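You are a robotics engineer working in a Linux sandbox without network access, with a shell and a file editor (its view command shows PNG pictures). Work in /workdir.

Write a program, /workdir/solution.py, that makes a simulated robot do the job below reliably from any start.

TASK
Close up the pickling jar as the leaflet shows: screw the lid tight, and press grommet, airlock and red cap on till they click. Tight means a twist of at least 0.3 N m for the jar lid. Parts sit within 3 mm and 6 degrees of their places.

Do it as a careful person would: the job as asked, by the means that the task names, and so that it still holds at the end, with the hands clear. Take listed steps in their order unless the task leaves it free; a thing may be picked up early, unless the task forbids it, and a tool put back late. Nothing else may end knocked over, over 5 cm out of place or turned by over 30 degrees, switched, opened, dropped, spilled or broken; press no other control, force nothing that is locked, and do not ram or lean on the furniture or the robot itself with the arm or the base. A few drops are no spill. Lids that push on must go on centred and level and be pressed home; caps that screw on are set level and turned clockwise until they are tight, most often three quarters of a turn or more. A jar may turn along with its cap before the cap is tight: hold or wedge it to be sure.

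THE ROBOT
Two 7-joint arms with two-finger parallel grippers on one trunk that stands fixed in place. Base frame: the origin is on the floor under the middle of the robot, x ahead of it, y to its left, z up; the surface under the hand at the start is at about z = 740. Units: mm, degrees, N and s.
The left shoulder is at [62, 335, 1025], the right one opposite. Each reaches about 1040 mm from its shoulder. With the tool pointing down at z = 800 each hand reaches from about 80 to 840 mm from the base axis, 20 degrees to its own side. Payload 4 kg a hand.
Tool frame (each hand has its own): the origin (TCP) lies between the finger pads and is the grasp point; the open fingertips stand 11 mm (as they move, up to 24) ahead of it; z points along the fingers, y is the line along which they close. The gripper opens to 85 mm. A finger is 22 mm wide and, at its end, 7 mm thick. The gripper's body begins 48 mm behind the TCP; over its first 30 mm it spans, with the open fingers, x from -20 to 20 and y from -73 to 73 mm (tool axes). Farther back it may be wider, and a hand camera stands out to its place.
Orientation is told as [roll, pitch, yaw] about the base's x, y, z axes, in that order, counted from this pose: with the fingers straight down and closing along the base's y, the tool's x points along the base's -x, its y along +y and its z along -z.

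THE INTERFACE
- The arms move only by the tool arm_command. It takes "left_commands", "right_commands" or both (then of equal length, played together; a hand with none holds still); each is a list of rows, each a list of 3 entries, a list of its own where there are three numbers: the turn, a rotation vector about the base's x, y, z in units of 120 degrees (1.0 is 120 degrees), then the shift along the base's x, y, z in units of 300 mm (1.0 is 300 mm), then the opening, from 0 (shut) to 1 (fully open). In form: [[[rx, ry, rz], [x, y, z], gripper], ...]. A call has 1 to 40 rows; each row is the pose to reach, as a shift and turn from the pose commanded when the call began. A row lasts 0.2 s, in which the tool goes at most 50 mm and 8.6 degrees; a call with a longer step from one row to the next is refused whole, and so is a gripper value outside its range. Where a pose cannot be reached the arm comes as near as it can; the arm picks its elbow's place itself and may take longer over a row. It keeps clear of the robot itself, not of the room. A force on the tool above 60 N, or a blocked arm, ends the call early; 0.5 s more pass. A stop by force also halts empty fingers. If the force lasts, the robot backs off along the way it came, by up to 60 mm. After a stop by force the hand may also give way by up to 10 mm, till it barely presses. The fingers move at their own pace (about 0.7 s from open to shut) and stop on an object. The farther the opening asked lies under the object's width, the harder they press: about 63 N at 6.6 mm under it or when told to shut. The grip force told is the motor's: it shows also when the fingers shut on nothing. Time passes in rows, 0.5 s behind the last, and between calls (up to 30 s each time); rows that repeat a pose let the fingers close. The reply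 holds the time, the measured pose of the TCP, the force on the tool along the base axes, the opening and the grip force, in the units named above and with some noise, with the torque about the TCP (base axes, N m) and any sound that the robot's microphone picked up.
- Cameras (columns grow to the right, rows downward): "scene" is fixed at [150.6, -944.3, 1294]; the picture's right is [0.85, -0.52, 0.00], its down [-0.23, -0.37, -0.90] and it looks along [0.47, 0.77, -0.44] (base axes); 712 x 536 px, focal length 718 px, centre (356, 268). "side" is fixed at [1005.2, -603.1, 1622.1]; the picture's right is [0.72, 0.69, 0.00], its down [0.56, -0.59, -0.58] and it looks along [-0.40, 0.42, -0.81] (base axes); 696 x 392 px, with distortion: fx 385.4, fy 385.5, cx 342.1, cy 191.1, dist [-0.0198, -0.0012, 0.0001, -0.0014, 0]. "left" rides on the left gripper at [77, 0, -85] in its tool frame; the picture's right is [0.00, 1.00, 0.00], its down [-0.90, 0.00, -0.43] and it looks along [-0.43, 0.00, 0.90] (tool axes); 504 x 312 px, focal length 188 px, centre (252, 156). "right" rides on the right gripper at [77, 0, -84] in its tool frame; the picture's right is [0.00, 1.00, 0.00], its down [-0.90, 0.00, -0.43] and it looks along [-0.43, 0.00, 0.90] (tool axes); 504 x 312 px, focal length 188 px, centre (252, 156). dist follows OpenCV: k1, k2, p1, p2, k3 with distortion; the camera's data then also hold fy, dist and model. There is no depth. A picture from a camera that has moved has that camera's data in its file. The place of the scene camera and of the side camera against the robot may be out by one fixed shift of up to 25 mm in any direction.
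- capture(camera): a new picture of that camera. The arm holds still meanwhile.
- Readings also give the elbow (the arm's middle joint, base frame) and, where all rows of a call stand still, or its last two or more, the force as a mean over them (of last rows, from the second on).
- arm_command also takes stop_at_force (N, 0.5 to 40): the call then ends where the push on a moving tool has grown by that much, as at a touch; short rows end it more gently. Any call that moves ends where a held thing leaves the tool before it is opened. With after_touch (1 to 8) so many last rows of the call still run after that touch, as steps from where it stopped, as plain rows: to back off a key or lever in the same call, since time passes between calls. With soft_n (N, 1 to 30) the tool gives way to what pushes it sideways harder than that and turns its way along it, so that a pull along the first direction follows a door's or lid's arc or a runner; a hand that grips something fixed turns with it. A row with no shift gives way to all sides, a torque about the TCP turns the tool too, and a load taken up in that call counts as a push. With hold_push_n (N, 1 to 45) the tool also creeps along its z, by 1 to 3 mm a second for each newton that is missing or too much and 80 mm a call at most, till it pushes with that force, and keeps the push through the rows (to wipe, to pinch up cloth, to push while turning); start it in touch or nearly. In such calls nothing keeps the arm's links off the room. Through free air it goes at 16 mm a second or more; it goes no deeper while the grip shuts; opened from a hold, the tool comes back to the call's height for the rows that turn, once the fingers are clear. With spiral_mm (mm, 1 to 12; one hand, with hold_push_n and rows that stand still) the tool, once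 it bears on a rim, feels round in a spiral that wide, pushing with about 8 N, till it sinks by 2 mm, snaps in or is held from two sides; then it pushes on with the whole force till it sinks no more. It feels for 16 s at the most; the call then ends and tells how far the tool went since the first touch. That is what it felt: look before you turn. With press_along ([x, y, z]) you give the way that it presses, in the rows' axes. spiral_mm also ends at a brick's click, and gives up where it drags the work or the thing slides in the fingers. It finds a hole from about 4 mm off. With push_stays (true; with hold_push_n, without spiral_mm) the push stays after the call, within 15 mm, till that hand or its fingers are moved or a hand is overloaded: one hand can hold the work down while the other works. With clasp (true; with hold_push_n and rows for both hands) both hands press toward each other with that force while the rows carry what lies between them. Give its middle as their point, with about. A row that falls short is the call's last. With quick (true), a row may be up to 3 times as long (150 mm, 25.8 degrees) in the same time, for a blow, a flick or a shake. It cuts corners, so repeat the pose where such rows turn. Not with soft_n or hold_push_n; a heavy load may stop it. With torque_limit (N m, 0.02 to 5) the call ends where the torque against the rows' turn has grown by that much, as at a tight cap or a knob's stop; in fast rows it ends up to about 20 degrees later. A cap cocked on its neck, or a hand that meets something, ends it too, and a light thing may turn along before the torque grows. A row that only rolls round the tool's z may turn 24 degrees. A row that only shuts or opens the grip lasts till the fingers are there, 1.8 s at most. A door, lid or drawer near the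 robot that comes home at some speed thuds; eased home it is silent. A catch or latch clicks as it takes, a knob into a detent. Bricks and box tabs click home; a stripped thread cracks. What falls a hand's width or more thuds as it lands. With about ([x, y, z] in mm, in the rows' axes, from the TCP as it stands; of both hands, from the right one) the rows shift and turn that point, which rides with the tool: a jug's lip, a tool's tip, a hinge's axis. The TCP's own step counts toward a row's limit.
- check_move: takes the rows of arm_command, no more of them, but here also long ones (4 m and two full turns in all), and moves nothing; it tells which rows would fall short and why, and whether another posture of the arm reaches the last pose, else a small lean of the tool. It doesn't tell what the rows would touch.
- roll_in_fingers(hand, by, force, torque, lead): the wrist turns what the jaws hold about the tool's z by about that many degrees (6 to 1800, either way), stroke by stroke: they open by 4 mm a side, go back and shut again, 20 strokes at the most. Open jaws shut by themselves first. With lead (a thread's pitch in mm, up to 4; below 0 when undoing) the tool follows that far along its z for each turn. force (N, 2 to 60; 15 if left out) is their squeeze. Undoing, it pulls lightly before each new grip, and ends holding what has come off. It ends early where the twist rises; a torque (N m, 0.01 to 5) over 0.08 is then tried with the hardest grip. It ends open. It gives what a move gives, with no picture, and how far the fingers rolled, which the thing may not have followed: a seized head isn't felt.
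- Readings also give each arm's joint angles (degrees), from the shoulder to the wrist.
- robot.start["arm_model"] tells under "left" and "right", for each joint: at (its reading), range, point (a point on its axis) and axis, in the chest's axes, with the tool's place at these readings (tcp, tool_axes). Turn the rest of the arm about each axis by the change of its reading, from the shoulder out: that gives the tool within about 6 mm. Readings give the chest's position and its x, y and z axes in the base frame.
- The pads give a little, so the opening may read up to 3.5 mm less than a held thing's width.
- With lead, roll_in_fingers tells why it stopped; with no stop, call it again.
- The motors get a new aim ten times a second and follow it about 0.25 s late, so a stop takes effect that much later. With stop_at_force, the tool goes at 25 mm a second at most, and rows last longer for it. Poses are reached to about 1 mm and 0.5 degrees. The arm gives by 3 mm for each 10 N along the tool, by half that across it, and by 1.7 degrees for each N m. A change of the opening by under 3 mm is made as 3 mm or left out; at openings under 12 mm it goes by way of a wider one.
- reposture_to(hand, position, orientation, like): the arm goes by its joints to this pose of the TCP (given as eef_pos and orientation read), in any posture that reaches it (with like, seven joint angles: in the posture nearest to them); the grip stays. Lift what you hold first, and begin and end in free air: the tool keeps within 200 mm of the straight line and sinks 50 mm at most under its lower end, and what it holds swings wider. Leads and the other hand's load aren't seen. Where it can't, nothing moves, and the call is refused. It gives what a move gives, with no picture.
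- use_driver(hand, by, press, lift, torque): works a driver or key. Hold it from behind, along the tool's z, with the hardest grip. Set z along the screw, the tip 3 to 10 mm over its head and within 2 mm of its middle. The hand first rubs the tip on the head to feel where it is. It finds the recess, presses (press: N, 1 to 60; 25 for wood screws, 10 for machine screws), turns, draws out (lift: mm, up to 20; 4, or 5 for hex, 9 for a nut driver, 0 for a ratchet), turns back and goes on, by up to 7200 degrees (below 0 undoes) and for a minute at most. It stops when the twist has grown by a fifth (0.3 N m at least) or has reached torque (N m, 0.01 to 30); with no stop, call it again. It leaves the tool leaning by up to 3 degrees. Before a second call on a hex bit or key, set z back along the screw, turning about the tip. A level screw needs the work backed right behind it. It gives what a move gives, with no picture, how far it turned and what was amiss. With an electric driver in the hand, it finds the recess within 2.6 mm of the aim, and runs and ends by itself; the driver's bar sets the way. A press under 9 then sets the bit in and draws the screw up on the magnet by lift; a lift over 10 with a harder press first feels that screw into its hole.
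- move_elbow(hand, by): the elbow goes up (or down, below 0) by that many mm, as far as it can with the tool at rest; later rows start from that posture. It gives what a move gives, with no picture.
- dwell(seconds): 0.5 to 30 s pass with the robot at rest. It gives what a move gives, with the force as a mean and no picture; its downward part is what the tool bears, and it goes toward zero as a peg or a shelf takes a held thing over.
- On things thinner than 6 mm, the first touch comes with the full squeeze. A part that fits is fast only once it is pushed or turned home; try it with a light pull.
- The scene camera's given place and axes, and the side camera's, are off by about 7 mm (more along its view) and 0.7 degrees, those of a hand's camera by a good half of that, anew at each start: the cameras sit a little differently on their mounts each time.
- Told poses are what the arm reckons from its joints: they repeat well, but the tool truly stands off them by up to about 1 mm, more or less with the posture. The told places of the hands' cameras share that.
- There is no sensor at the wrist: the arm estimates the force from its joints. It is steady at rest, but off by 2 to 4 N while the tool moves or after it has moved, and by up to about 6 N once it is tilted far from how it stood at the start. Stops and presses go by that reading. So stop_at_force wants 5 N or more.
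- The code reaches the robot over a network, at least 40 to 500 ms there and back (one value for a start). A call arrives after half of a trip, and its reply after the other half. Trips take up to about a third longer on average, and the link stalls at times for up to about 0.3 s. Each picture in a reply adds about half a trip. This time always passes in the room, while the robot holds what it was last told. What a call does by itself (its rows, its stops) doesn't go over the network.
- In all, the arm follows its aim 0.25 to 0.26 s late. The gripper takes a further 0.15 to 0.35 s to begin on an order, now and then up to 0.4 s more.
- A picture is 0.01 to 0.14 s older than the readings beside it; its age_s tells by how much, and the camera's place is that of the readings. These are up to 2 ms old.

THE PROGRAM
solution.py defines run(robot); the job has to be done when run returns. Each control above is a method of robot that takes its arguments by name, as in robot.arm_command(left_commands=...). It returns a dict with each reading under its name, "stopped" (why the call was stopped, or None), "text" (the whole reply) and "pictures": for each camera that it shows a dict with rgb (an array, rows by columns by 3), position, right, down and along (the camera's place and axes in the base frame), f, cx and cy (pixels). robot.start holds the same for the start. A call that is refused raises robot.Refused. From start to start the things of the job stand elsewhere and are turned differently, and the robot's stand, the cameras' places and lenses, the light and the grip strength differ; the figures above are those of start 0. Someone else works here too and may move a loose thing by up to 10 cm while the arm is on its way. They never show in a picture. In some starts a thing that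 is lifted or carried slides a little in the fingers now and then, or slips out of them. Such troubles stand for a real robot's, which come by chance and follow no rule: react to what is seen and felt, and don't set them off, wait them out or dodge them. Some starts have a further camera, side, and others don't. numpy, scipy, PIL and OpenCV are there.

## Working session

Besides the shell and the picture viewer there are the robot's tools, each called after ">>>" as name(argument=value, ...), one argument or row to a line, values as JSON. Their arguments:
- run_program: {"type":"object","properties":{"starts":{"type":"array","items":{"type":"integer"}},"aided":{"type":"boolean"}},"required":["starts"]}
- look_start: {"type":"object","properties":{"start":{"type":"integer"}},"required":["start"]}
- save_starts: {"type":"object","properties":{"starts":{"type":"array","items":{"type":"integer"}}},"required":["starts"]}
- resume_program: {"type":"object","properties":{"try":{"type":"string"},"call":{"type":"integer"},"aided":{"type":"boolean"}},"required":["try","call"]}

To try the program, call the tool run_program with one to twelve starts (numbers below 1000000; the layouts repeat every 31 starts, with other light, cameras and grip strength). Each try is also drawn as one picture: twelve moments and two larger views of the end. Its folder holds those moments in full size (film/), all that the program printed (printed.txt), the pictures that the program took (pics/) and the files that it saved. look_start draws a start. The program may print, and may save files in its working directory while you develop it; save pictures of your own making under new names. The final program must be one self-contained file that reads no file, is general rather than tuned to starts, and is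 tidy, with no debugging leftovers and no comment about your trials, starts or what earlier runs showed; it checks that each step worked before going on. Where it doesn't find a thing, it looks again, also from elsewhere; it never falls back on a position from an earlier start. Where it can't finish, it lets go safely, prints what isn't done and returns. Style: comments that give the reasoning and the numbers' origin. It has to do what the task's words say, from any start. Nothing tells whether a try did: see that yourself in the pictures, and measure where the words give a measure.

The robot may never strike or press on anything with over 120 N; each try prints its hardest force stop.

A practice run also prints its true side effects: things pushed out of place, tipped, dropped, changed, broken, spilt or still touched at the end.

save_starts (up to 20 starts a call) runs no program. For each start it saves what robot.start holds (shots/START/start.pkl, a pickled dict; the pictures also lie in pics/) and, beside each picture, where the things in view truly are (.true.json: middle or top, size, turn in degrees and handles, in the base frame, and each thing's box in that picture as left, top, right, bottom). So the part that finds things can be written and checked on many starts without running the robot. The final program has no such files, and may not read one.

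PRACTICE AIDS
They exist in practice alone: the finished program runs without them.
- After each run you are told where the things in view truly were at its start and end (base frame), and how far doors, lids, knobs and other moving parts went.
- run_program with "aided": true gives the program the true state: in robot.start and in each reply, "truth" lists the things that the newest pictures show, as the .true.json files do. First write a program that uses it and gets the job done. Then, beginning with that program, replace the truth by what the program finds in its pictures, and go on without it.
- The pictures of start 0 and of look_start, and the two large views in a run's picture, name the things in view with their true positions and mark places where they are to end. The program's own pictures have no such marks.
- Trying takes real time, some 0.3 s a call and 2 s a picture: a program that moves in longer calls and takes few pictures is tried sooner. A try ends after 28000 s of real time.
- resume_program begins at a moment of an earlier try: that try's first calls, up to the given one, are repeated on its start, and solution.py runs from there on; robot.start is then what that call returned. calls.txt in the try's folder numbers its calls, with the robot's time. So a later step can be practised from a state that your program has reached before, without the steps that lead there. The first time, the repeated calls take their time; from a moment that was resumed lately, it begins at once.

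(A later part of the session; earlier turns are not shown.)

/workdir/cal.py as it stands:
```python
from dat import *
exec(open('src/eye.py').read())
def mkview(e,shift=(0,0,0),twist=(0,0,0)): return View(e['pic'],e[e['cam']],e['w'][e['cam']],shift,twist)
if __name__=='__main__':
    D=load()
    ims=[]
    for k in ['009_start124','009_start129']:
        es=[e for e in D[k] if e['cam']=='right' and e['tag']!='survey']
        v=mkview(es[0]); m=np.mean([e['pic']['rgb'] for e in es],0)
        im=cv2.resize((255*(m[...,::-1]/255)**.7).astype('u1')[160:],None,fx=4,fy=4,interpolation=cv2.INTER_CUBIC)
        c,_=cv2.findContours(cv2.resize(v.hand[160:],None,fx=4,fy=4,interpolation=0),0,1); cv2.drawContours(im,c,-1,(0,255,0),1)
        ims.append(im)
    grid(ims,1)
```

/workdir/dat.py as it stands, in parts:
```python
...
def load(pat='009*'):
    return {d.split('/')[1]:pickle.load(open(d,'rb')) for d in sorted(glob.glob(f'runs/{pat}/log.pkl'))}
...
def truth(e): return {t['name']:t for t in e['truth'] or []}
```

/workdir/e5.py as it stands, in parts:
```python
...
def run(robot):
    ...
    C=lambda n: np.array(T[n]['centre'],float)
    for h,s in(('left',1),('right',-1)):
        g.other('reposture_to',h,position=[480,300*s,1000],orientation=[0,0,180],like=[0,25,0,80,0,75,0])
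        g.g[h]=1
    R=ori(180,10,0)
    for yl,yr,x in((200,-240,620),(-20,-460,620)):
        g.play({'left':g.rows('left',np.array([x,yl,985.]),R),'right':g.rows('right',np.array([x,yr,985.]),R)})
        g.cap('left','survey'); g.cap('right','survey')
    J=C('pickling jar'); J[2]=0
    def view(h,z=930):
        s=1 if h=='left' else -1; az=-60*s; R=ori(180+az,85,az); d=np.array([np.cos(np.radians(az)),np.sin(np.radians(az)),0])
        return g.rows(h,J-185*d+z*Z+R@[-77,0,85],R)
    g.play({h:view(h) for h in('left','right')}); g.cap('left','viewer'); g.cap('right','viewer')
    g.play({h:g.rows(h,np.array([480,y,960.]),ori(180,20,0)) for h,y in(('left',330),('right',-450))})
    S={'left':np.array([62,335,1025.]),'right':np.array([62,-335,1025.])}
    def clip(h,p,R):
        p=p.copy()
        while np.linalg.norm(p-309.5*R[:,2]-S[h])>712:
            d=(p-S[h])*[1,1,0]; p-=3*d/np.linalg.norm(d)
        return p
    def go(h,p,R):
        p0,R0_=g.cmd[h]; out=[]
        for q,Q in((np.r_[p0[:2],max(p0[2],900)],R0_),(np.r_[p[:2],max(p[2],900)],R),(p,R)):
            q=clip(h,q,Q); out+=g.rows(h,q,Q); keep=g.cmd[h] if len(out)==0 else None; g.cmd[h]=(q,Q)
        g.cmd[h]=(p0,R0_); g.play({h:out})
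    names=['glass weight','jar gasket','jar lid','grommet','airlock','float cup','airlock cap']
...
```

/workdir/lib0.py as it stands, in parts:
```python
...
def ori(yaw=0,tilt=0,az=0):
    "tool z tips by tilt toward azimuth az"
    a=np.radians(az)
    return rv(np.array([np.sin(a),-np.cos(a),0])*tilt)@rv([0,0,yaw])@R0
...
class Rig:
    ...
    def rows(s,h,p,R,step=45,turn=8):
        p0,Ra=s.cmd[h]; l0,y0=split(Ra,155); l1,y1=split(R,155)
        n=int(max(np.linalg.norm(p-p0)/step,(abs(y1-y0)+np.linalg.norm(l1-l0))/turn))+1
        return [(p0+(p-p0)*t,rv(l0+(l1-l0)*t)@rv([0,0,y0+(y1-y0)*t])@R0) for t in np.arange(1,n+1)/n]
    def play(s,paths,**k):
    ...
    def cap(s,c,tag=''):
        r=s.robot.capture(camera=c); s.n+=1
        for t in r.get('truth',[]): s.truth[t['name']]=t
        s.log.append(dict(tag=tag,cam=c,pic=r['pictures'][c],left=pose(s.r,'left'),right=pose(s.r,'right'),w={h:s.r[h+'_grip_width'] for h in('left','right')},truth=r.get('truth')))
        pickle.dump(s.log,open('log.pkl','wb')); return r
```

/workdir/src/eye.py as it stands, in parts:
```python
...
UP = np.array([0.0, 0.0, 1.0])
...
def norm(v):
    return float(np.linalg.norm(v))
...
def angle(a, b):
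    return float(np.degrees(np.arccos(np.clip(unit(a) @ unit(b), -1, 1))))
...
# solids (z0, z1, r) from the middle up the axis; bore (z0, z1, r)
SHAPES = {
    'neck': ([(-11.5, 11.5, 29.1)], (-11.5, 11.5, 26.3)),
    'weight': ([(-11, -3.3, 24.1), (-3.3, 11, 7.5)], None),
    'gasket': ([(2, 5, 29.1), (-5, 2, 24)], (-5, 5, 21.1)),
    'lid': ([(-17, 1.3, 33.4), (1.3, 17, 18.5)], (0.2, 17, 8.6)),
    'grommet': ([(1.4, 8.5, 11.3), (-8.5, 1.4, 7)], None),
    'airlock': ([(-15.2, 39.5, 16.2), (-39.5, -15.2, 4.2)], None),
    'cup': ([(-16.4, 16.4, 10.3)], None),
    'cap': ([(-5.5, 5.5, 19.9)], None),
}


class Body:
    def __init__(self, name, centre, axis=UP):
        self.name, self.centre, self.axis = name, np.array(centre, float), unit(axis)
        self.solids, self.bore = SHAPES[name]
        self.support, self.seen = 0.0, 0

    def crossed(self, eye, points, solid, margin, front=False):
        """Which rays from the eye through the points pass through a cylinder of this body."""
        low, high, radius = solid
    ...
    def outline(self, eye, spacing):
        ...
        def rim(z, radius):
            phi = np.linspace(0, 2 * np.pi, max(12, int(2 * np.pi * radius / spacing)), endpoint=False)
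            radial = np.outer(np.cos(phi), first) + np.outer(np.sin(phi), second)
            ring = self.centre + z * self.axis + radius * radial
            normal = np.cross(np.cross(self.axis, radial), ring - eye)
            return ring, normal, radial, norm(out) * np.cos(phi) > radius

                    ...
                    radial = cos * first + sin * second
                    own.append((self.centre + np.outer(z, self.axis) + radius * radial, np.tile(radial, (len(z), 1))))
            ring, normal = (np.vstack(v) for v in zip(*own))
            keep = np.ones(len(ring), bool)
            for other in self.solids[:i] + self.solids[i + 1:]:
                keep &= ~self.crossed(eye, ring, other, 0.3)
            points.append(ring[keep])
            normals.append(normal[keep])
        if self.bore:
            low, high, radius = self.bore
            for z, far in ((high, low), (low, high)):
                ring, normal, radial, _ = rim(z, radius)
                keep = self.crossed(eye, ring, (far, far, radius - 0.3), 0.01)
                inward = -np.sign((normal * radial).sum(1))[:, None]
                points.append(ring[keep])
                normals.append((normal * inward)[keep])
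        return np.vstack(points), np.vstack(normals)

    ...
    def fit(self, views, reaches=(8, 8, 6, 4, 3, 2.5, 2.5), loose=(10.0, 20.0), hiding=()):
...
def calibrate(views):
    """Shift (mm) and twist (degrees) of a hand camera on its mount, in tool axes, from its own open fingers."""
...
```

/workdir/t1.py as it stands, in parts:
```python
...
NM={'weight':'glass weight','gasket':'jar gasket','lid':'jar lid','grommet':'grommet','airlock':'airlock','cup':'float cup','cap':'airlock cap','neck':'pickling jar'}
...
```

View /workdir/v/a.png

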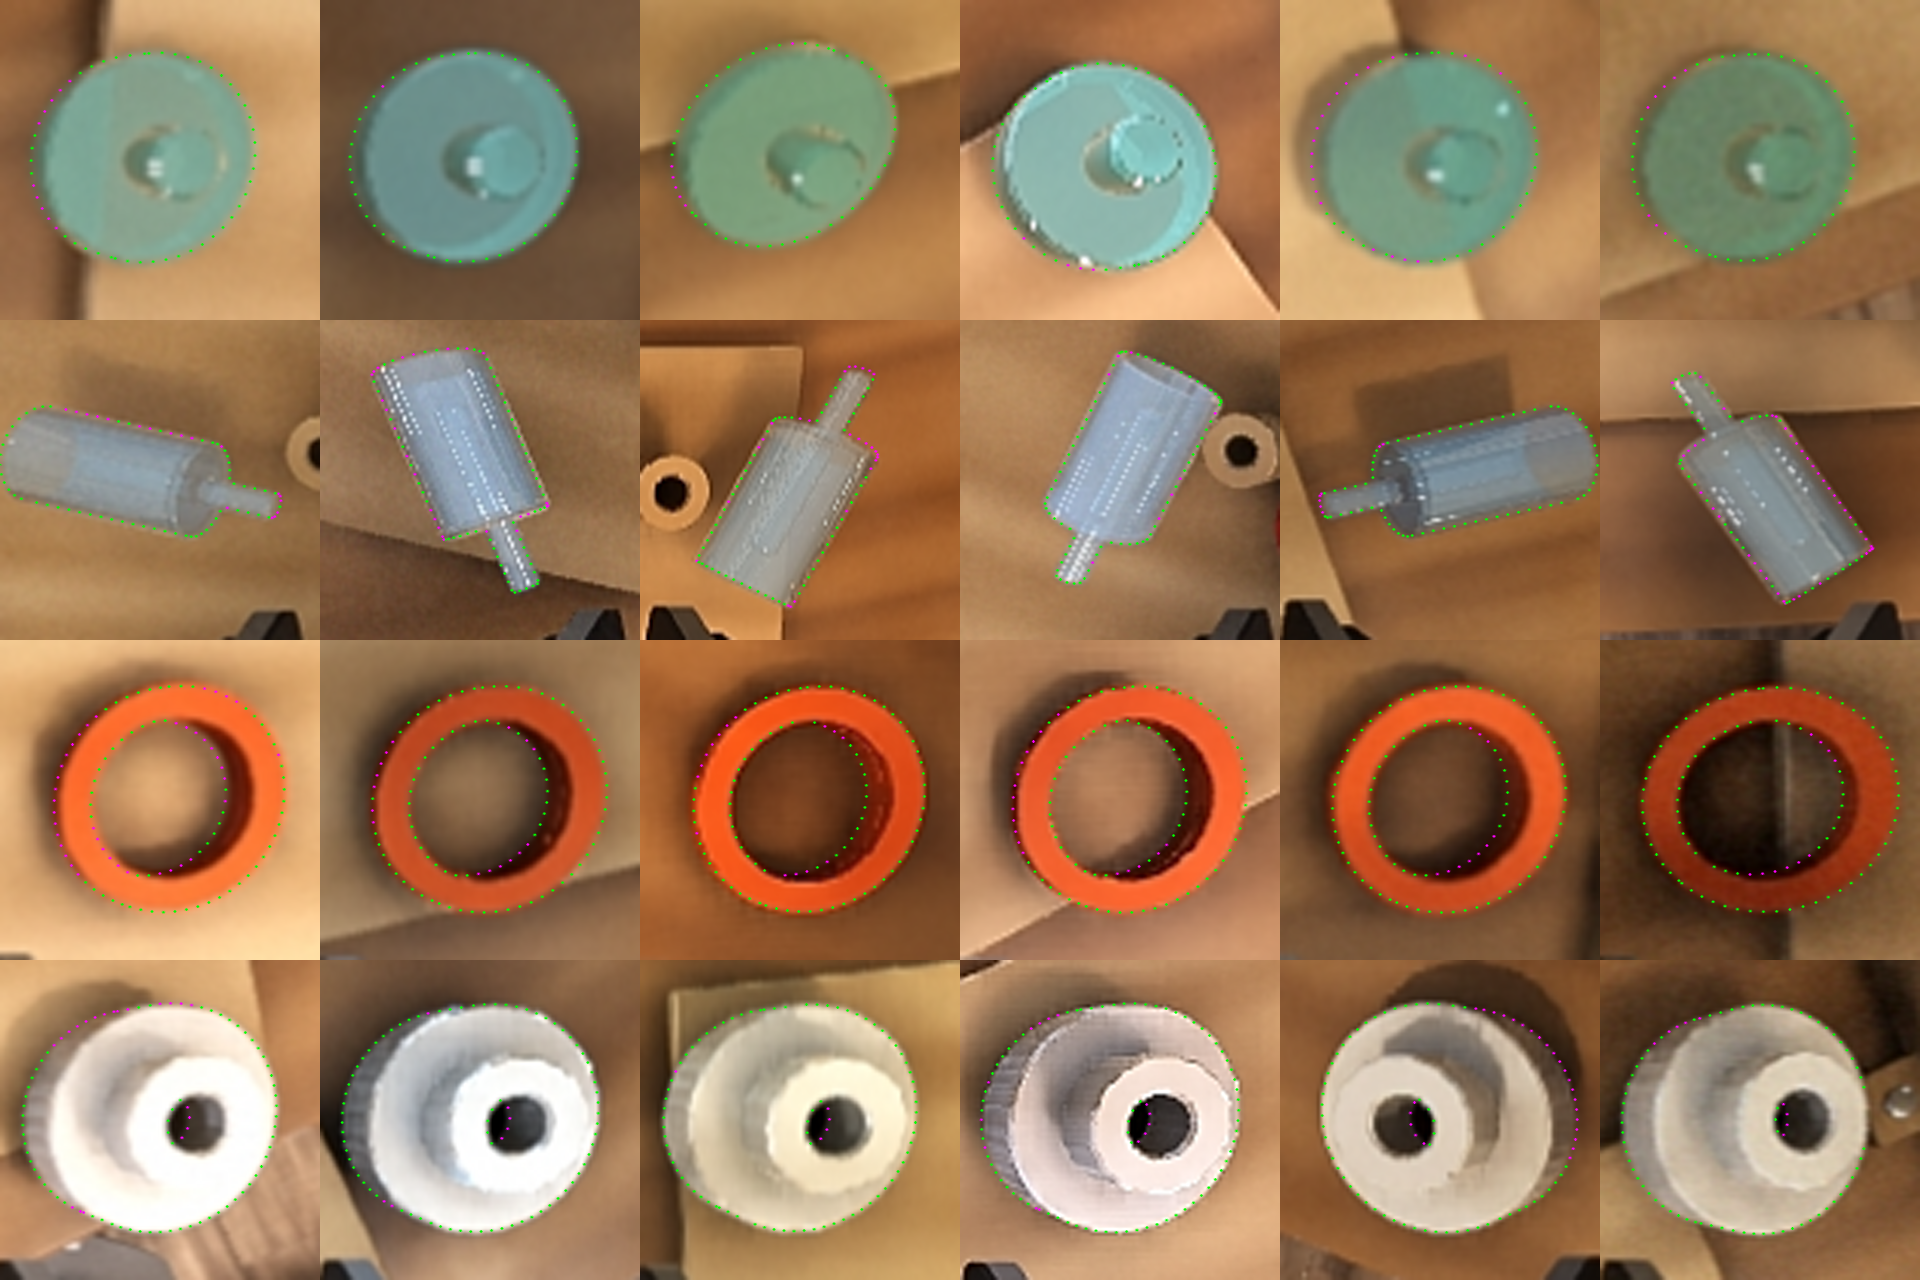

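```bash
cd /workdir; python - <<'E'
s=open('src/eye.py').read()
a=s.index("        if self.bore:"); b=s.index("        return np.vstack(points), np.vstack(normals)")
s=s[:a]+"""        for z, radius in self.mouths:
            if np.sign(z) * (height - z) > 0.3 * norm(out):
                ring, normal, radial, _ = rim(z, radius)
                points.append(ring)
                normals.append(-normal * np.sign((normal * radial).sum(1))[:, None])
"""+s[b:]
s=s.replace("self.solids, self.bore = SHAPES[name]","self.solids, self.mouths = SHAPES[name]")
a=s.index("SHAPES = {"); b=s.index("class Body")
s=s[:a]+"""SHAPES = {
    'neck': ([(-11.5, 11.5, 29.1)], [(11.5, 26.3)]),
    'weight': ([(-11, -3.3, 24.1), (-3.3, 11, 7.5)], []),
    'gasket': ([(2.5, 5, 29.1), (-5, 2.5, 24)], [(5, 21.1), (-5, 21.1)]),
    'lid': ([(-17, 1.4, 33.4), (1.4, 17, 18.3)], [(17, 8.7)]),
    'grommet': ([(1.2, 8.5, 11.3), (-8.5, 1.2, 7)], []),
    'airlock': ([(-15.2, 39.5, 16.2), (-39.5, -15.2, 4.2)], []),
    'cup': ([(-16.4, 16.4, 10.3)], []),
    'cap': ([(-5.5, 5.5, 19.9)], []),
}


"""+s[b:]
open('src/eye.py','w').write(s)
E
cat > t9.py <<'E'
from t1 import *
np.set_printoptions(suppress=True,linewidth=200)
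D=load('009*'); BA=pickle.load(open('ba.pkl','rb')); W={n:[] for n in NM}
for k,l in D.items():
    C={h:calibrate([mkview(e) for e in l if e['cam']==h and e['tag']!='survey'])[0] for h in('left','right')}
    for n,N in NM.items():
        es=[e for e in l if e['tag'].endswith(N)] if n!='neck' else [l[1],l[2],l[-1]]
        t=truth(es[-1])[N]; c=np.array(t['centre'])
        if n=='neck': c[2]=843.5
        W[n].append(([mkview(e,C[e['cam']][:3],C[e['cam']][3:]) for e in es],c,t['tilt'],BA[k][1][n]))
def ev(n,S=None,M=None):
    SHAPES[n]=(S or SHAPES[n][0],SHAPES[n][1] if M is None else M); E=[]
    for vs,c,tilt,p in W[n]:
        b=Body(n,*p).fit(vs); E.append(np.r_[b.centre-c,abs(angle(b.axis,UP)-tilt),b.support])
    E=np.array(E); print(n,SHAPES[n],E.mean(0).round(2),E.std(0).round(2)[:4])
for lo in(-11,-9,-7.5,-6): 
  for hi in (-3.3,-2): ev('weight',[(lo,hi,24.1),(hi,11,7.5)])
for lo in(1,2.5,4): ev('gasket',[(lo,5,29.1),(-5,lo,24)])
ev('gasket',None,[(5,21.5)])
ev('lid'); ev('lid',None,[(17,8.2)])
for lo,hi in((-5.5,5.5),(-4.5,5),(-5.5,4.5),(-4.5,4.5)): ev('cap',[(lo,hi,19.9)])
ev('neck'); ev('neck',None,[(11.5,25.5)]); ev('neck',[(-8,11.5,29.1)]); ev('airlock'); ev('grommet'); ev('cup')
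E
python t9.py
```

```text
weight ([(-11, -3.3, 24.1), (-3.3, 11, 7.5)], []) [-0.12 -0.13  1.36  5.58  0.74] [0.62 0.94 0.59 2.43]
weight ([(-11, -2, 24.1), (-2, 11, 7.5)], []) [-0.12 -0.18  0.28  6.59  0.72] [0.63 0.81 0.68 2.05]
weight ([(-9, -3.3, 24.1), (-3.3, 11, 7.5)], []) [0.16 0.   0.86 3.6  0.76] [0.53 0.6  0.49 1.83]
weight ([(-9, -2, 24.1), (-2, 11, 7.5)], []) [ 0.07 -0.1  -0.04  4.8   0.74] [0.55 0.62 0.54 2.25]
weight ([(-7.5, -3.3, 24.1), (-3.3, 11, 7.5)], []) [ 0.26 -0.03  0.77  3.41  0.76] [0.49 0.53 0.6  1.28]
weight ([(-7.5, -2, 24.1), (-2, 11, 7.5)], []) [ 0.22 -0.04 -0.38  3.82  0.76] [0.52 0.47 0.55 1.62]
weight ([(-6, -3.3, 24.1), (-3.3, 11, 7.5)], []) [0.38 0.08 0.46 2.75 0.76] [0.46 0.46 0.58 1.49]
weight ([(-6, -2, 24.1), (-2, 11, 7.5)], []) [ 0.3  -0.03 -0.56  3.28  0.76] [0.49 0.45 0.58 1.29]
gasket ([(1, 5, 29.1), (-5, 1, 24)], [(5, 21.1), (-5, 21.1)]) [ 0.28  0.01 -0.12  1.31  0.64] [0.55 0.47 0.43 1.1 ]
gasket ([(2.5, 5, 29.1), (-5, 2.5, 24)], [(5, 21.1), (-5, 21.1)]) [ 0.28  0.02 -0.19  1.12  0.66] [0.54 0.47 0.4  0.95]
gasket ([(4, 5, 29.1), (-5, 4, 24)], [(5, 21.1), (-5, 21.1)]) [ 0.27  0.04 -0.32  0.82  0.66] [0.55 0.47 0.37 0.84]
gasket ([(4, 5, 29.1), (-5, 4, 24)], [(5, 21.5)]) [ 0.27  0.01 -0.32  1.1   0.59] [0.54 0.46 0.37 0.85]
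lid ([(-17, 1.4, 33.4), (1.4, 17, 18.3)], [(17, 8.7)]) [-0.08 -0.16 -0.15  0.78  0.73] [0.6  0.63 0.84 0.41]
lid ([(-17, 1.4, 33.4), (1.4, 17, 18.3)], [(17, 8.2)]) [-0.06 -0.14 -0.28  0.85  0.76] [0.6  0.63 0.83 0.36]
cap ([(-5.5, 5.5, 19.9)], []) [-0.25 -0.22 -1.03  2.06  0.73] [0.88 0.49 0.48 1.09]
cap ([(-4.5, 5, 19.9)], []) [-0.23 -0.24 -0.88  2.47  0.7 ] [0.9  0.48 0.48 1.24]
cap ([(-5.5, 4.5, 19.9)], []) [-0.24 -0.23 -0.29  2.26  0.71] [0.86 0.5  0.46 1.27]
cap ([(-4.5, 4.5, 19.9)], []) [-0.24 -0.25 -0.49  2.92  0.69] [0.89 0.49 0.46 1.4 ]
neck ([(-11.5, 11.5, 29.1)], [(11.5, 26.3)]) [ 0.14  0.02 -1.77  1.94  0.43] [0.49 0.71 1.03 1.31]
neck ([(-11.5, 11.5, 29.1)], [(11.5, 25.5)]) [ 0.04 -0.03 -1.19  2.15  0.44] [0.44 0.69 0.96 1.35]
neck ([(-8, 11.5, 29.1)], [(11.5, 25.5)]) [ 0.   -0.02 -1.22  2.27  0.44] [0.45 0.69 0.95 1.36]
airlock ([(-15.2, 39.5, 16.2), (-39.5, -15.2, 4.2)], []) [-0.43  0.02 -0.89  1.26  0.47] [1.27 0.67 0.84 1.4 ]
grommet ([(1.2, 8.5, 11.3), (-8.5, 1.2, 7)], []) [-0.09 -0.15 -0.74  2.21  0.76] [0.56 0.63 0.56 1.01]
cup ([(-16.4, 16.4, 10.3)], []) [-0.34 -0.   -0.36  0.89  0.7 ] [0.88 0.54 0.57 0.33]
```

```bash
cd /workdir; python - <<'E'
s=open('src/eye.py').read()
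s=s.replace("'weight': ([(-11, -3.3, 24.1), (-3.3, 11, 7.5)], [])","'weight': ([(-8.5, -3, 24.1), (-3, 11, 7.5)], [])").replace("[(17, 8.7)]","[(17, 8.3)]").replace("[(11.5, 26.3)]","[(11.5, 25.5)]").replace("(2.5, 5, 29.1), (-5, 2.5, 24)","(3, 5, 29.1), (-5, 3, 24)").replace("(-5.5, 5.5, 19.9)","(-5.5, 5, 19.9)")
open('src/eye.py','w').write(s)
s=open('e5.py').read()
s=s.replace("""    J=C('pickling jar'); J[2]=0
""","""    R=ori(180,55,0); g.play({'left':g.rows('left',np.array([640,60,985.]),R),'right':g.rows('right',np.array([640,-380,985.]),R)})
    g.cap('left','calib'); g.cap('right','calib')
    J=C('pickling jar'); J[2]=0
""").replace("    g.play({h:view(h) for h in('left','right')}); g.cap('left','viewer'); g.cap('right','viewer')\n","")
s=s.replace("g.play({h:out})","g.play({h:out+out[-1:]*2})")
open('e6.py','w').write(s)
E
cat lib0.py e6.py > solution.py; python -c "import solution"
```

```text
(no output)
```

>>> run_program(
  starts=[136,137,138,139,140,141,142,143,144,145],
  aided=true,
)

```text
start 136: the program ran to its end; ended at 76 s after 44 calls; force stops 0; side effects: none; picture: runs/010_start136/film.png
truly, at the start (base frame, mm): glass weight middle [555.0, 140.0, 755.0], turned 32.0 degrees; jar gasket middle [580.0, -91.0, 745.0], turned 89.0 degrees; float cup middle [549.0, -252.0, 756.0], turned 51.0 degrees; jar lid middle [758.0, 46.0, 765.0], turned 105.0 degrees; grommet middle [552.0, -442.0, 748.0], turned -29.0 degrees; airlock middle [639.0, -293.0, 759.0], turned 166.0 degrees; airlock cap middle [716.0, -318.0, 752.0], turned -169.0 degrees; lid board middle [679.0, 128.0, 744.0], turned -80.0 degrees; spout middle [576.0, -675.0, 801.0], turned -90.0 degrees; pickling jar middle [700.0, -150.0,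 797.0], turned -90.0 degrees; airlock board middle [714.0, -424.0, 757.0], turned -93.0 degrees; carbon cartridge middle [685.0, -645.0, 785.0], turned -90.0 degrees
truly, at the end (base frame, mm): glass weight middle [555.0, 140.0, 755.0], turned 32.0 degrees; jar gasket middle [580.0, -91.0, 745.0], turned 89.0 degrees; float cup middle [549.0, -252.0, 756.0], turned 51.0 degrees; jar lid middle [758.0, 46.0, 765.0], turned 105.0 degrees; grommet middle [552.0, -442.0, 748.0], turned -29.0 degrees; airlock middle [639.0, -293.0, 759.0], turned 166.0 degrees; airlock cap middle [716.0, -318.0, 752.0], turned -169.0 degrees; pickling jar middle [700.0, -150.0, 797.0], turned -90.0 degrees; lid board middle [679.0, 128.0, 744.0], turned -80.0 degrees; airlock board middle [714.0, -424.0, 757.0], turned -93.0 degrees; pickling jar leaflet middle [925.0, 80.0, 873.0], turned -89.0 degrees; valve leaflet middle [921.0, -370.0, 873.0], turned 90.0 degrees

start 137: the program ran to its end; ended at 88 s after 44 calls; force stops 0; side effects: none; picture: runs/010_start137/film.png
truly, at the start (base frame, mm): glass weight middle [607.0, 153.0, 759.0], turned 143.0 degrees; jar gasket middle [795.0, 51.0, 752.0], turned 135.0 degrees; float cup middle [776.0, -198.0, 756.0], turned -108.0 degrees; jar lid middle [582.0, -72.0, 757.0], turned -36.0 degrees; grommet middle [689.0, -392.0, 756.0], turned -35.0 degrees; airlock middle [581.0, -434.0, 757.0], turned -74.0 degrees; airlock cap middle [541.0, -258.0, 746.0], turned -81.0 degrees; airlock board middle [697.0, -362.0, 757.0], turned -91.0 degrees; spout middle [576.0, -625.0, 801.0], turned -90.0 degrees; carbon cartridge middle [685.0, -595.0, 785.0], turned -90.0 degrees; pickling jar middle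 [700.0, -100.0, 797.0], turned -90.0 degrees; lid board middle [714.0, 144.0, 744.0], turned -70.0 degrees; inlet elbow middle [589.0, -685.0, 766.0], turned -90.0 degrees; mineral cartridge middle [695.0, -665.0, 785.0], turned -90.0 degrees
truly, at the end (base frame, mm): glass weight middle [607.0, 153.0, 759.0], turned 143.0 degrees; jar gasket middle [795.0, 51.0, 752.0], turned 135.0 degrees; float cup middle [776.0, -198.0, 756.0], turned -108.0 degrees; jar lid middle [582.0, -72.0, 757.0], turned -36.0 degrees; grommet middle [689.0, -392.0, 756.0], turned -35.0 degrees; airlock middle [581.0, -434.0, 757.0], turned -74.0 degrees; airlock cap middle [541.0, -258.0, 746.0], turned -81.0 degrees; pickling jar middle [700.0, -100.0, 797.0], turned -90.0 degrees; lid board middle [714.0, 144.0, 744.0], turned -70.0 degrees; airlock board middle [697.0, -362.0, 757.0], turned -91.0 degrees; valve leaflet middle [921.0, -320.0, 873.0], turned 90.0 degrees; pickling jar leaflet middle [969.0, 121.0, 873.0], turned -87.0 degrees

start 138: the program ran to its end; ended at 79 s after 44 calls; force stops 0; side effects: none; picture: runs/010_start138/film.png
truly, at the start (base frame, mm): glass weight middle [639.0, -63.0, 759.0], turned -36.0 degrees; jar gasket middle [677.0, 136.0, 753.0], turned 42.0 degrees; float cup middle [569.0, -238.0, 756.0], turned 94.0 degrees; jar lid middle [524.0, 105.0, 761.0], turned -27.0 degrees; grommet middle [746.0, -307.0, 748.0], turned -169.0 degrees; airlock middle [566.0, -535.0, 757.0], turned -155.0 degrees; airlock cap middle [715.0, -574.0, 750.0], turned -32.0 degrees; lid board middle [657.0, 40.0, 744.0], turned -84.0 degrees; pickling jar middle [700.0, -200.0, 797.0], turned -90.0 degrees; pickling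 jar leaflet middle [958.0, 26.0, 873.0], turned -90.0 degrees
truly, at the end (base frame, mm): glass weight middle [639.0, -63.0, 759.0], turned -36.0 degrees; jar gasket middle [677.0, 136.0, 753.0], turned 42.0 degrees; float cup middle [569.0, -238.0, 756.0], turned 94.0 degrees; jar lid middle [524.0, 105.0, 761.0], turned -27.0 degrees; grommet middle [746.0, -307.0, 748.0], turned -169.0 degrees; airlock middle [566.0, -535.0, 757.0], turned -155.0 degrees; airlock cap middle [715.0, -574.0, 750.0], turned -32.0 degrees; pickling jar middle [700.0, -200.0, 797.0], turned -90.0 degrees; lid board middle [657.0, 40.0, 744.0], turned -84.0 degrees; airlock board middle [696.0, -456.0, 757.0], turned -90.0 degrees; valve leaflet middle [921.0, -420.0, 873.0], turned 90.0 degrees; pickling jar leaflet middle [958.0, 26.0, 873.0], turned -90.0 degrees

start 139: the program ran to its end; ended at 82 s after 44 calls; force stops 0; side effects: none; picture: runs/010_start139/film.png
truly, at the start (base frame, mm): glass weight middle [632.0, 4.0, 756.0], turned -117.0 degrees; jar gasket middle [626.0, 239.0, 753.0], turned 41.0 degrees; float cup middle [636.0, -260.0, 764.0], turned -111.0 degrees; jar lid middle [587.0, -99.0, 757.0], turned 167.0 degrees; grommet middle [759.0, 28.0, 756.0], turned 143.0 degrees; airlock middle [731.0, -440.0, 765.0], turned 179.0 degrees; airlock cap middle [733.0, -231.0, 751.0], turned 135.0 degrees; pickling jar middle [700.0, -100.0, 797.0], turned -90.0 degrees; airlock board middle [716.0, -343.0, 757.0], turned -91.0 degrees; lid board middle [670.0, 130.0, 744.0], turned -90.0 degrees; spout middle [576.0, -625.0, 801.0], turned -90.0 degrees
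truly, at the end (base frame, mm): glass weight middle [632.0, 4.0, 756.0], turned -117.0 degrees; jar gasket middle [626.0, 239.0, 753.0], turned 41.0 degrees; float cup middle [636.0, -260.0, 764.0], turned -111.0 degrees; jar lid middle [587.0, -99.0, 757.0], turned 167.0 degrees; grommet middle [759.0, 28.0, 756.0], turned 143.0 degrees; airlock middle [731.0, -440.0, 765.0], turned 179.0 degrees; airlock cap middle [733.0, -231.0, 751.0], turned 135.0 degrees; pickling jar middle [700.0, -100.0, 797.0], turned -90.0 degrees; lid board middle [670.0, 130.0, 744.0], turned -90.0 degrees; airlock board middle [716.0, -343.0, 757.0], turned -91.0 degrees; pickling jar leaflet middle [889.0, 116.0, 873.0], turned -90.0 degrees; valve leaflet middle [921.0, -320.0, 873.0], turned 90.0 degrees

start 140: the program ran to its end; ended at 94 s after 44 calls; force stops 0; side effects: none; picture: runs/010_start140/film.png
truly, at the start (base frame, mm): glass weight middle [603.0, 239.0, 759.0], turned 142.0 degrees; jar gasket middle [753.0, 243.0, 753.0], turned -117.0 degrees; float cup middle [545.0, -174.0, 756.0], turned 6.0 degrees; jar lid middle [575.0, -77.0, 757.0], turned 55.0 degrees; grommet middle [770.0, -485.0, 748.0], turned 2.0 degrees; airlock middle [588.0, -451.0, 757.0], turned -154.0 degrees; airlock cap middle [576.0, -377.0, 751.0], turned 79.0 degrees; airlock board middle [681.0, -304.0, 757.0], turned -99.0 degrees; lid board middle [659.0, 158.0, 744.0], turned -95.0 degrees; spout middle [576.0, -625.0, 801.0], turned -90.0 degrees; pickling jar middle [700.0, -100.0, 797.0], turned -90.0 degrees
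truly, at the end (base frame, mm): glass weight middle [603.0, 239.0, 759.0], turned 142.0 degrees; jar gasket middle [753.0, 243.0, 753.0], turned -117.0 degrees; float cup middle [545.0, -174.0, 756.0], turned 6.0 degrees; jar lid middle [575.0, -77.0, 757.0], turned 55.0 degrees; grommet middle [770.0, -485.0, 748.0], turned 2.0 degrees; airlock middle [588.0, -451.0, 757.0], turned -154.0 degrees; airlock cap middle [576.0, -377.0, 751.0], turned 79.0 degrees; pickling jar middle [700.0, -100.0, 797.0], turned -90.0 degrees; airlock board middle [681.0, -304.0, 757.0], turned -99.0 degrees; lid board middle [659.0, 158.0, 744.0], turned -95.0 degrees; pickling jar leaflet middle [911.0, 125.0, 873.0], turned -89.0 degrees; valve leaflet middle [921.0, -320.0, 873.0], turned 90.0 degrees

start 141: the program ran to its end; ended at 72 s after 44 calls; force stops 0; side effects: none; picture: runs/010_start141/film.png
truly, at the start (base frame, mm): glass weight middle [540.0, 162.0, 751.0], turned -52.0 degrees; jar gasket middle [674.0, 163.0, 753.0], turned -50.0 degrees; float cup middle [675.0, -280.0, 764.0], turned -100.0 degrees; jar lid middle [565.0, -148.0, 757.0], turned 107.0 degrees; grommet middle [526.0, -230.0, 748.0], turned 109.0 degrees; airlock middle [607.0, -328.0, 765.0], turned -5.0 degrees; airlock cap middle [661.0, -420.0, 754.0], turned -103.0 degrees; lid board middle [691.0, 129.0, 744.0], turned -102.0 degrees; pickling jar middle [700.0, -150.0, 797.0], turned -90.0 degrees; airlock board middle [679.0, -339.0, 757.0], turned -81.0 degrees
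truly, at the end (base frame, mm): glass weight middle [540.0, 162.0, 751.0], turned -52.0 degrees; jar gasket middle [674.0, 163.0, 753.0], turned -50.0 degrees; float cup middle [675.0, -280.0, 764.0], turned -100.0 degrees; jar lid middle [565.0, -148.0, 757.0], turned 107.0 degrees; grommet middle [526.0, -230.0, 748.0], turned 109.0 degrees; airlock middle [609.0, -333.0, 765.0], turned -73.0 degrees; airlock cap middle [688.0, -356.0, 754.0], turned -104.0 degrees; pickling jar middle [700.0, -150.0, 797.0], turned -90.0 degrees; airlock board middle [679.0, -339.0, 757.0], turned -81.0 degrees; lid board middle [691.0, 129.0, 744.0], turned -102.0 degrees; pickling jar leaflet middle [928.0, 65.0, 873.0], turned -90.0 degrees; valve leaflet middle [921.0, -370.0, 873.0], turned 90.0 degrees

start 142: the program ran to its end; ended at 88 s after 44 calls; force stops 0; side effects: none; picture: runs/010_start142/film.png
truly, at the start (base frame, mm): glass weight middle [559.0, -128.0, 751.0], turned -14.0 degrees; jar gasket middle [630.0, 18.0, 750.0], turned -8.0 degrees; float cup middle [733.0, -461.0, 756.0], turned -27.0 degrees; jar lid middle [557.0, 270.0, 762.0], turned -90.0 degrees; grommet middle [631.0, -221.0, 756.0], turned 164.0 degrees; airlock middle [812.0, -344.0, 757.0], turned 6.0 degrees; airlock cap middle [784.0, -198.0, 746.0], turned -103.0 degrees; spout middle [576.0, -625.0, 801.0], turned -90.0 degrees; airlock board middle [607.0, -320.0, 757.0], turned -90.0 degrees; carbon cartridge middle [685.0, -595.0, 785.0], turned -90.0 degrees; inlet elbow middle [589.0, -685.0, 766.0], turned -90.0 degrees; lid board middle [635.0, 139.0, 744.0], turned -92.0 degrees; mineral cartridge middle [695.0, -665.0, 785.0], turned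 -90.0 degrees; fittings board middle [595.0, -710.0, 751.0], turned -90.0 degrees; drain stopper middle [595.0, -740.0, 762.0], turned -90.0 degrees; pickling jar middle [700.0, -100.0, 797.0], turned -90.0 degrees
truly, at the end (base frame, mm): glass weight middle [559.0, -128.0, 751.0], turned -14.0 degrees; jar gasket middle [574.0, -28.0, 745.0], turned 11.0 degrees; float cup middle [733.0, -461.0, 756.0], turned -27.0 degrees; jar lid middle [557.0, 270.0, 762.0], turned -90.0 degrees; grommet middle [631.0, -221.0, 756.0], turned 164.0 degrees; airlock middle [812.0, -344.0, 757.0], turned 6.0 degrees; airlock cap middle [784.0, -198.0, 746.0], turned -103.0 degrees; pickling jar middle [700.0, -100.0, 797.0], turned -90.0 degrees; airlock board middle [607.0, -320.0, 757.0], turned -90.0 degrees; lid board middle [635.0, 139.0, 744.0], turned -92.0 degrees; pickling jar leaflet middle [938.0, 121.0, 873.0], turned -87.0 degrees; valve leaflet middle [921.0, -320.0, 873.0], turned 90.0 degrees

start 143: the program ran to its end; ended at 76 s after 44 calls; force stops 0; side effects: none; picture: runs/010_start143/film.png
truly, at the start (base frame, mm): glass weight middle [751.0, 92.0, 759.0], turned 138.0 degrees; jar gasket middle [535.0, 103.0, 745.0], turned -113.0 degrees; float cup middle [771.0, -469.0, 756.0], turned -63.0 degrees; jar lid middle [728.0, 180.0, 765.0], turned 108.0 degrees; grommet middle [593.0, -71.0, 748.0], turned 76.0 degrees; airlock middle [588.0, -140.0, 757.0], turned 28.0 degrees; airlock cap middle [626.0, -302.0, 754.0], turned 179.0 degrees; airlock board middle [690.0, -321.0, 757.0], turned -79.0 degrees; pickling jar middle [700.0, -100.0, 797.0], turned -90.0 degrees; spout middle [576.0, -625.0, 801.0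], turned -90.0 degrees; lid board middle [654.0, 159.0, 744.0], turned -73.0 degrees
truly, at the end (base frame, mm): glass weight middle [751.0, 92.0, 759.0], turned 138.0 degrees; jar gasket middle [535.0, 103.0, 745.0], turned -113.0 degrees; float cup middle [771.0, -469.0, 756.0], turned -63.0 degrees; jar lid middle [728.0, 180.0, 765.0], turned 108.0 degrees; grommet middle [593.0, -71.0, 748.0], turned 76.0 degrees; airlock middle [588.0, -140.0, 757.0], turned 28.0 degrees; airlock cap middle [626.0, -302.0, 754.0], turned 179.0 degrees; pickling jar middle [700.0, -100.0, 797.0], turned -90.0 degrees; airlock board middle [690.0, -321.0, 757.0], turned -79.0 degrees; lid board middle [654.0, 159.0, 744.0], turned -73.0 degrees; valve leaflet middle [921.0, -320.0, 873.0], turned 90.0 degrees; pickling jar leaflet middle [960.0, 118.0, 873.0], turned -92.0 degrees

start 144: the program ran to its end; ended at 77 s after 44 calls; force stops 0; side effects: none; picture: runs/010_start144/film.png
truly, at the start (base frame, mm): glass weight middle [739.0, 209.0, 759.0], turned 178.0 degrees; jar gasket middle [575.0, 42.0, 750.0], turned 60.0 degrees; float cup middle [739.0, -437.0, 750.0], turned -117.0 degrees; jar lid middle [729.0, 30.0, 762.0], turned -102.0 degrees; grommet middle [570.0, -92.0, 748.0], turned 47.0 degrees; airlock middle [508.0, -242.0, 756.0], turned 98.0 degrees; airlock cap middle [712.0, -246.0, 754.0], turned 79.0 degrees; lid board middle [662.0, 152.0, 744.0], turned -104.0 degrees; airlock board middle [635.0, -320.0, 757.0], turned -94.0 degrees; pickling jar middle [700.0, -100.0, 797.0], turned -90.0 degrees
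truly, at the end (base frame, mm): glass weight middle [739.0, 209.0, 759.0], turned 178.0 degrees; jar gasket middle [575.0, 42.0, 750.0], turned 60.0 degrees; float cup middle [739.0, -437.0, 750.0], turned -117.0 degrees; jar lid middle [729.0, 30.0, 762.0], turned -102.0 degrees; grommet middle [570.0, -92.0, 748.0], turned 47.0 degrees; airlock middle [508.0, -242.0, 756.0], turned 98.0 degrees; airlock cap middle [712.0, -246.0, 754.0], turned 79.0 degrees; pickling jar middle [700.0, -100.0, 797.0], turned -90.0 degrees; airlock board middle [635.0, -320.0, 757.0], turned -94.0 degrees; lid board middle [662.0, 152.0, 744.0], turned -104.0 degrees; pickling jar leaflet middle [910.0, 117.0, 873.0], turned -90.0 degrees; valve leaflet middle [921.0, -320.0, 873.0], turned 90.0 degrees

start 145: the program ran to its end; ended at 88 s after 44 calls; force stops 0; side effects: none; picture: runs/010_start145/film.png
truly, at the start (base frame, mm): glass weight middle [575.0, -200.0, 751.0], turned -176.0 degrees; jar gasket middle [665.0, 268.0, 753.0], turned -12.0 degrees; float cup middle [730.0, -11.0, 750.0], turned 124.0 degrees; jar lid middle [600.0, 30.0, 761.0], turned 110.0 degrees; grommet middle [726.0, -209.0, 748.0], turned -42.0 degrees; airlock middle [523.0, -307.0, 757.0], turned 158.0 degrees; airlock cap middle [636.0, -470.0, 753.0], turned -125.0 degrees; airlock board middle [699.0, -377.0, 757.0], turned -93.0 degrees; spout middle [576.0, -625.0, 801.0], turned -90.0 degrees; carbon cartridge middle [685.0, -595.0, 785.0], turned -90.0 degrees; pickling jar middle [700.0, -100.0, 797.0], turned -90.0 degrees; lid board middle [693.0, 166.0, 744.0], turned -86.0 degrees; inlet elbow middle [589.0, -685.0, 766.0], turned -90.0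 degrees; mineral cartridge middle [695.0, -665.0, 785.0], turned -90.0 degrees
truly, at the end (base frame, mm): glass weight middle [575.0, -200.0, 751.0], turned -176.0 degrees; jar gasket middle [665.0, 268.0, 753.0], turned -12.0 degrees; float cup middle [730.0, -11.0, 750.0], turned 124.0 degrees; jar lid middle [600.0, 30.0, 761.0], turned 110.0 degrees; grommet middle [726.0, -209.0, 748.0], turned -42.0 degrees; airlock middle [523.0, -307.0, 757.0], turned 158.0 degrees; airlock cap middle [636.0, -470.0, 753.0], turned -125.0 degrees; pickling jar middle [700.0, -100.0, 797.0], turned -90.0 degrees; lid board middle [693.0, 166.0, 744.0], turned -86.0 degrees; airlock board middle [699.0, -377.0, 757.0], turned -93.0 degrees; valve leaflet middle [921.0, -320.0, 873.0], turned 90.0 degrees; pickling jar leaflet middle [941.0, 125.0, 873.0], turned -92.0 degrees
```

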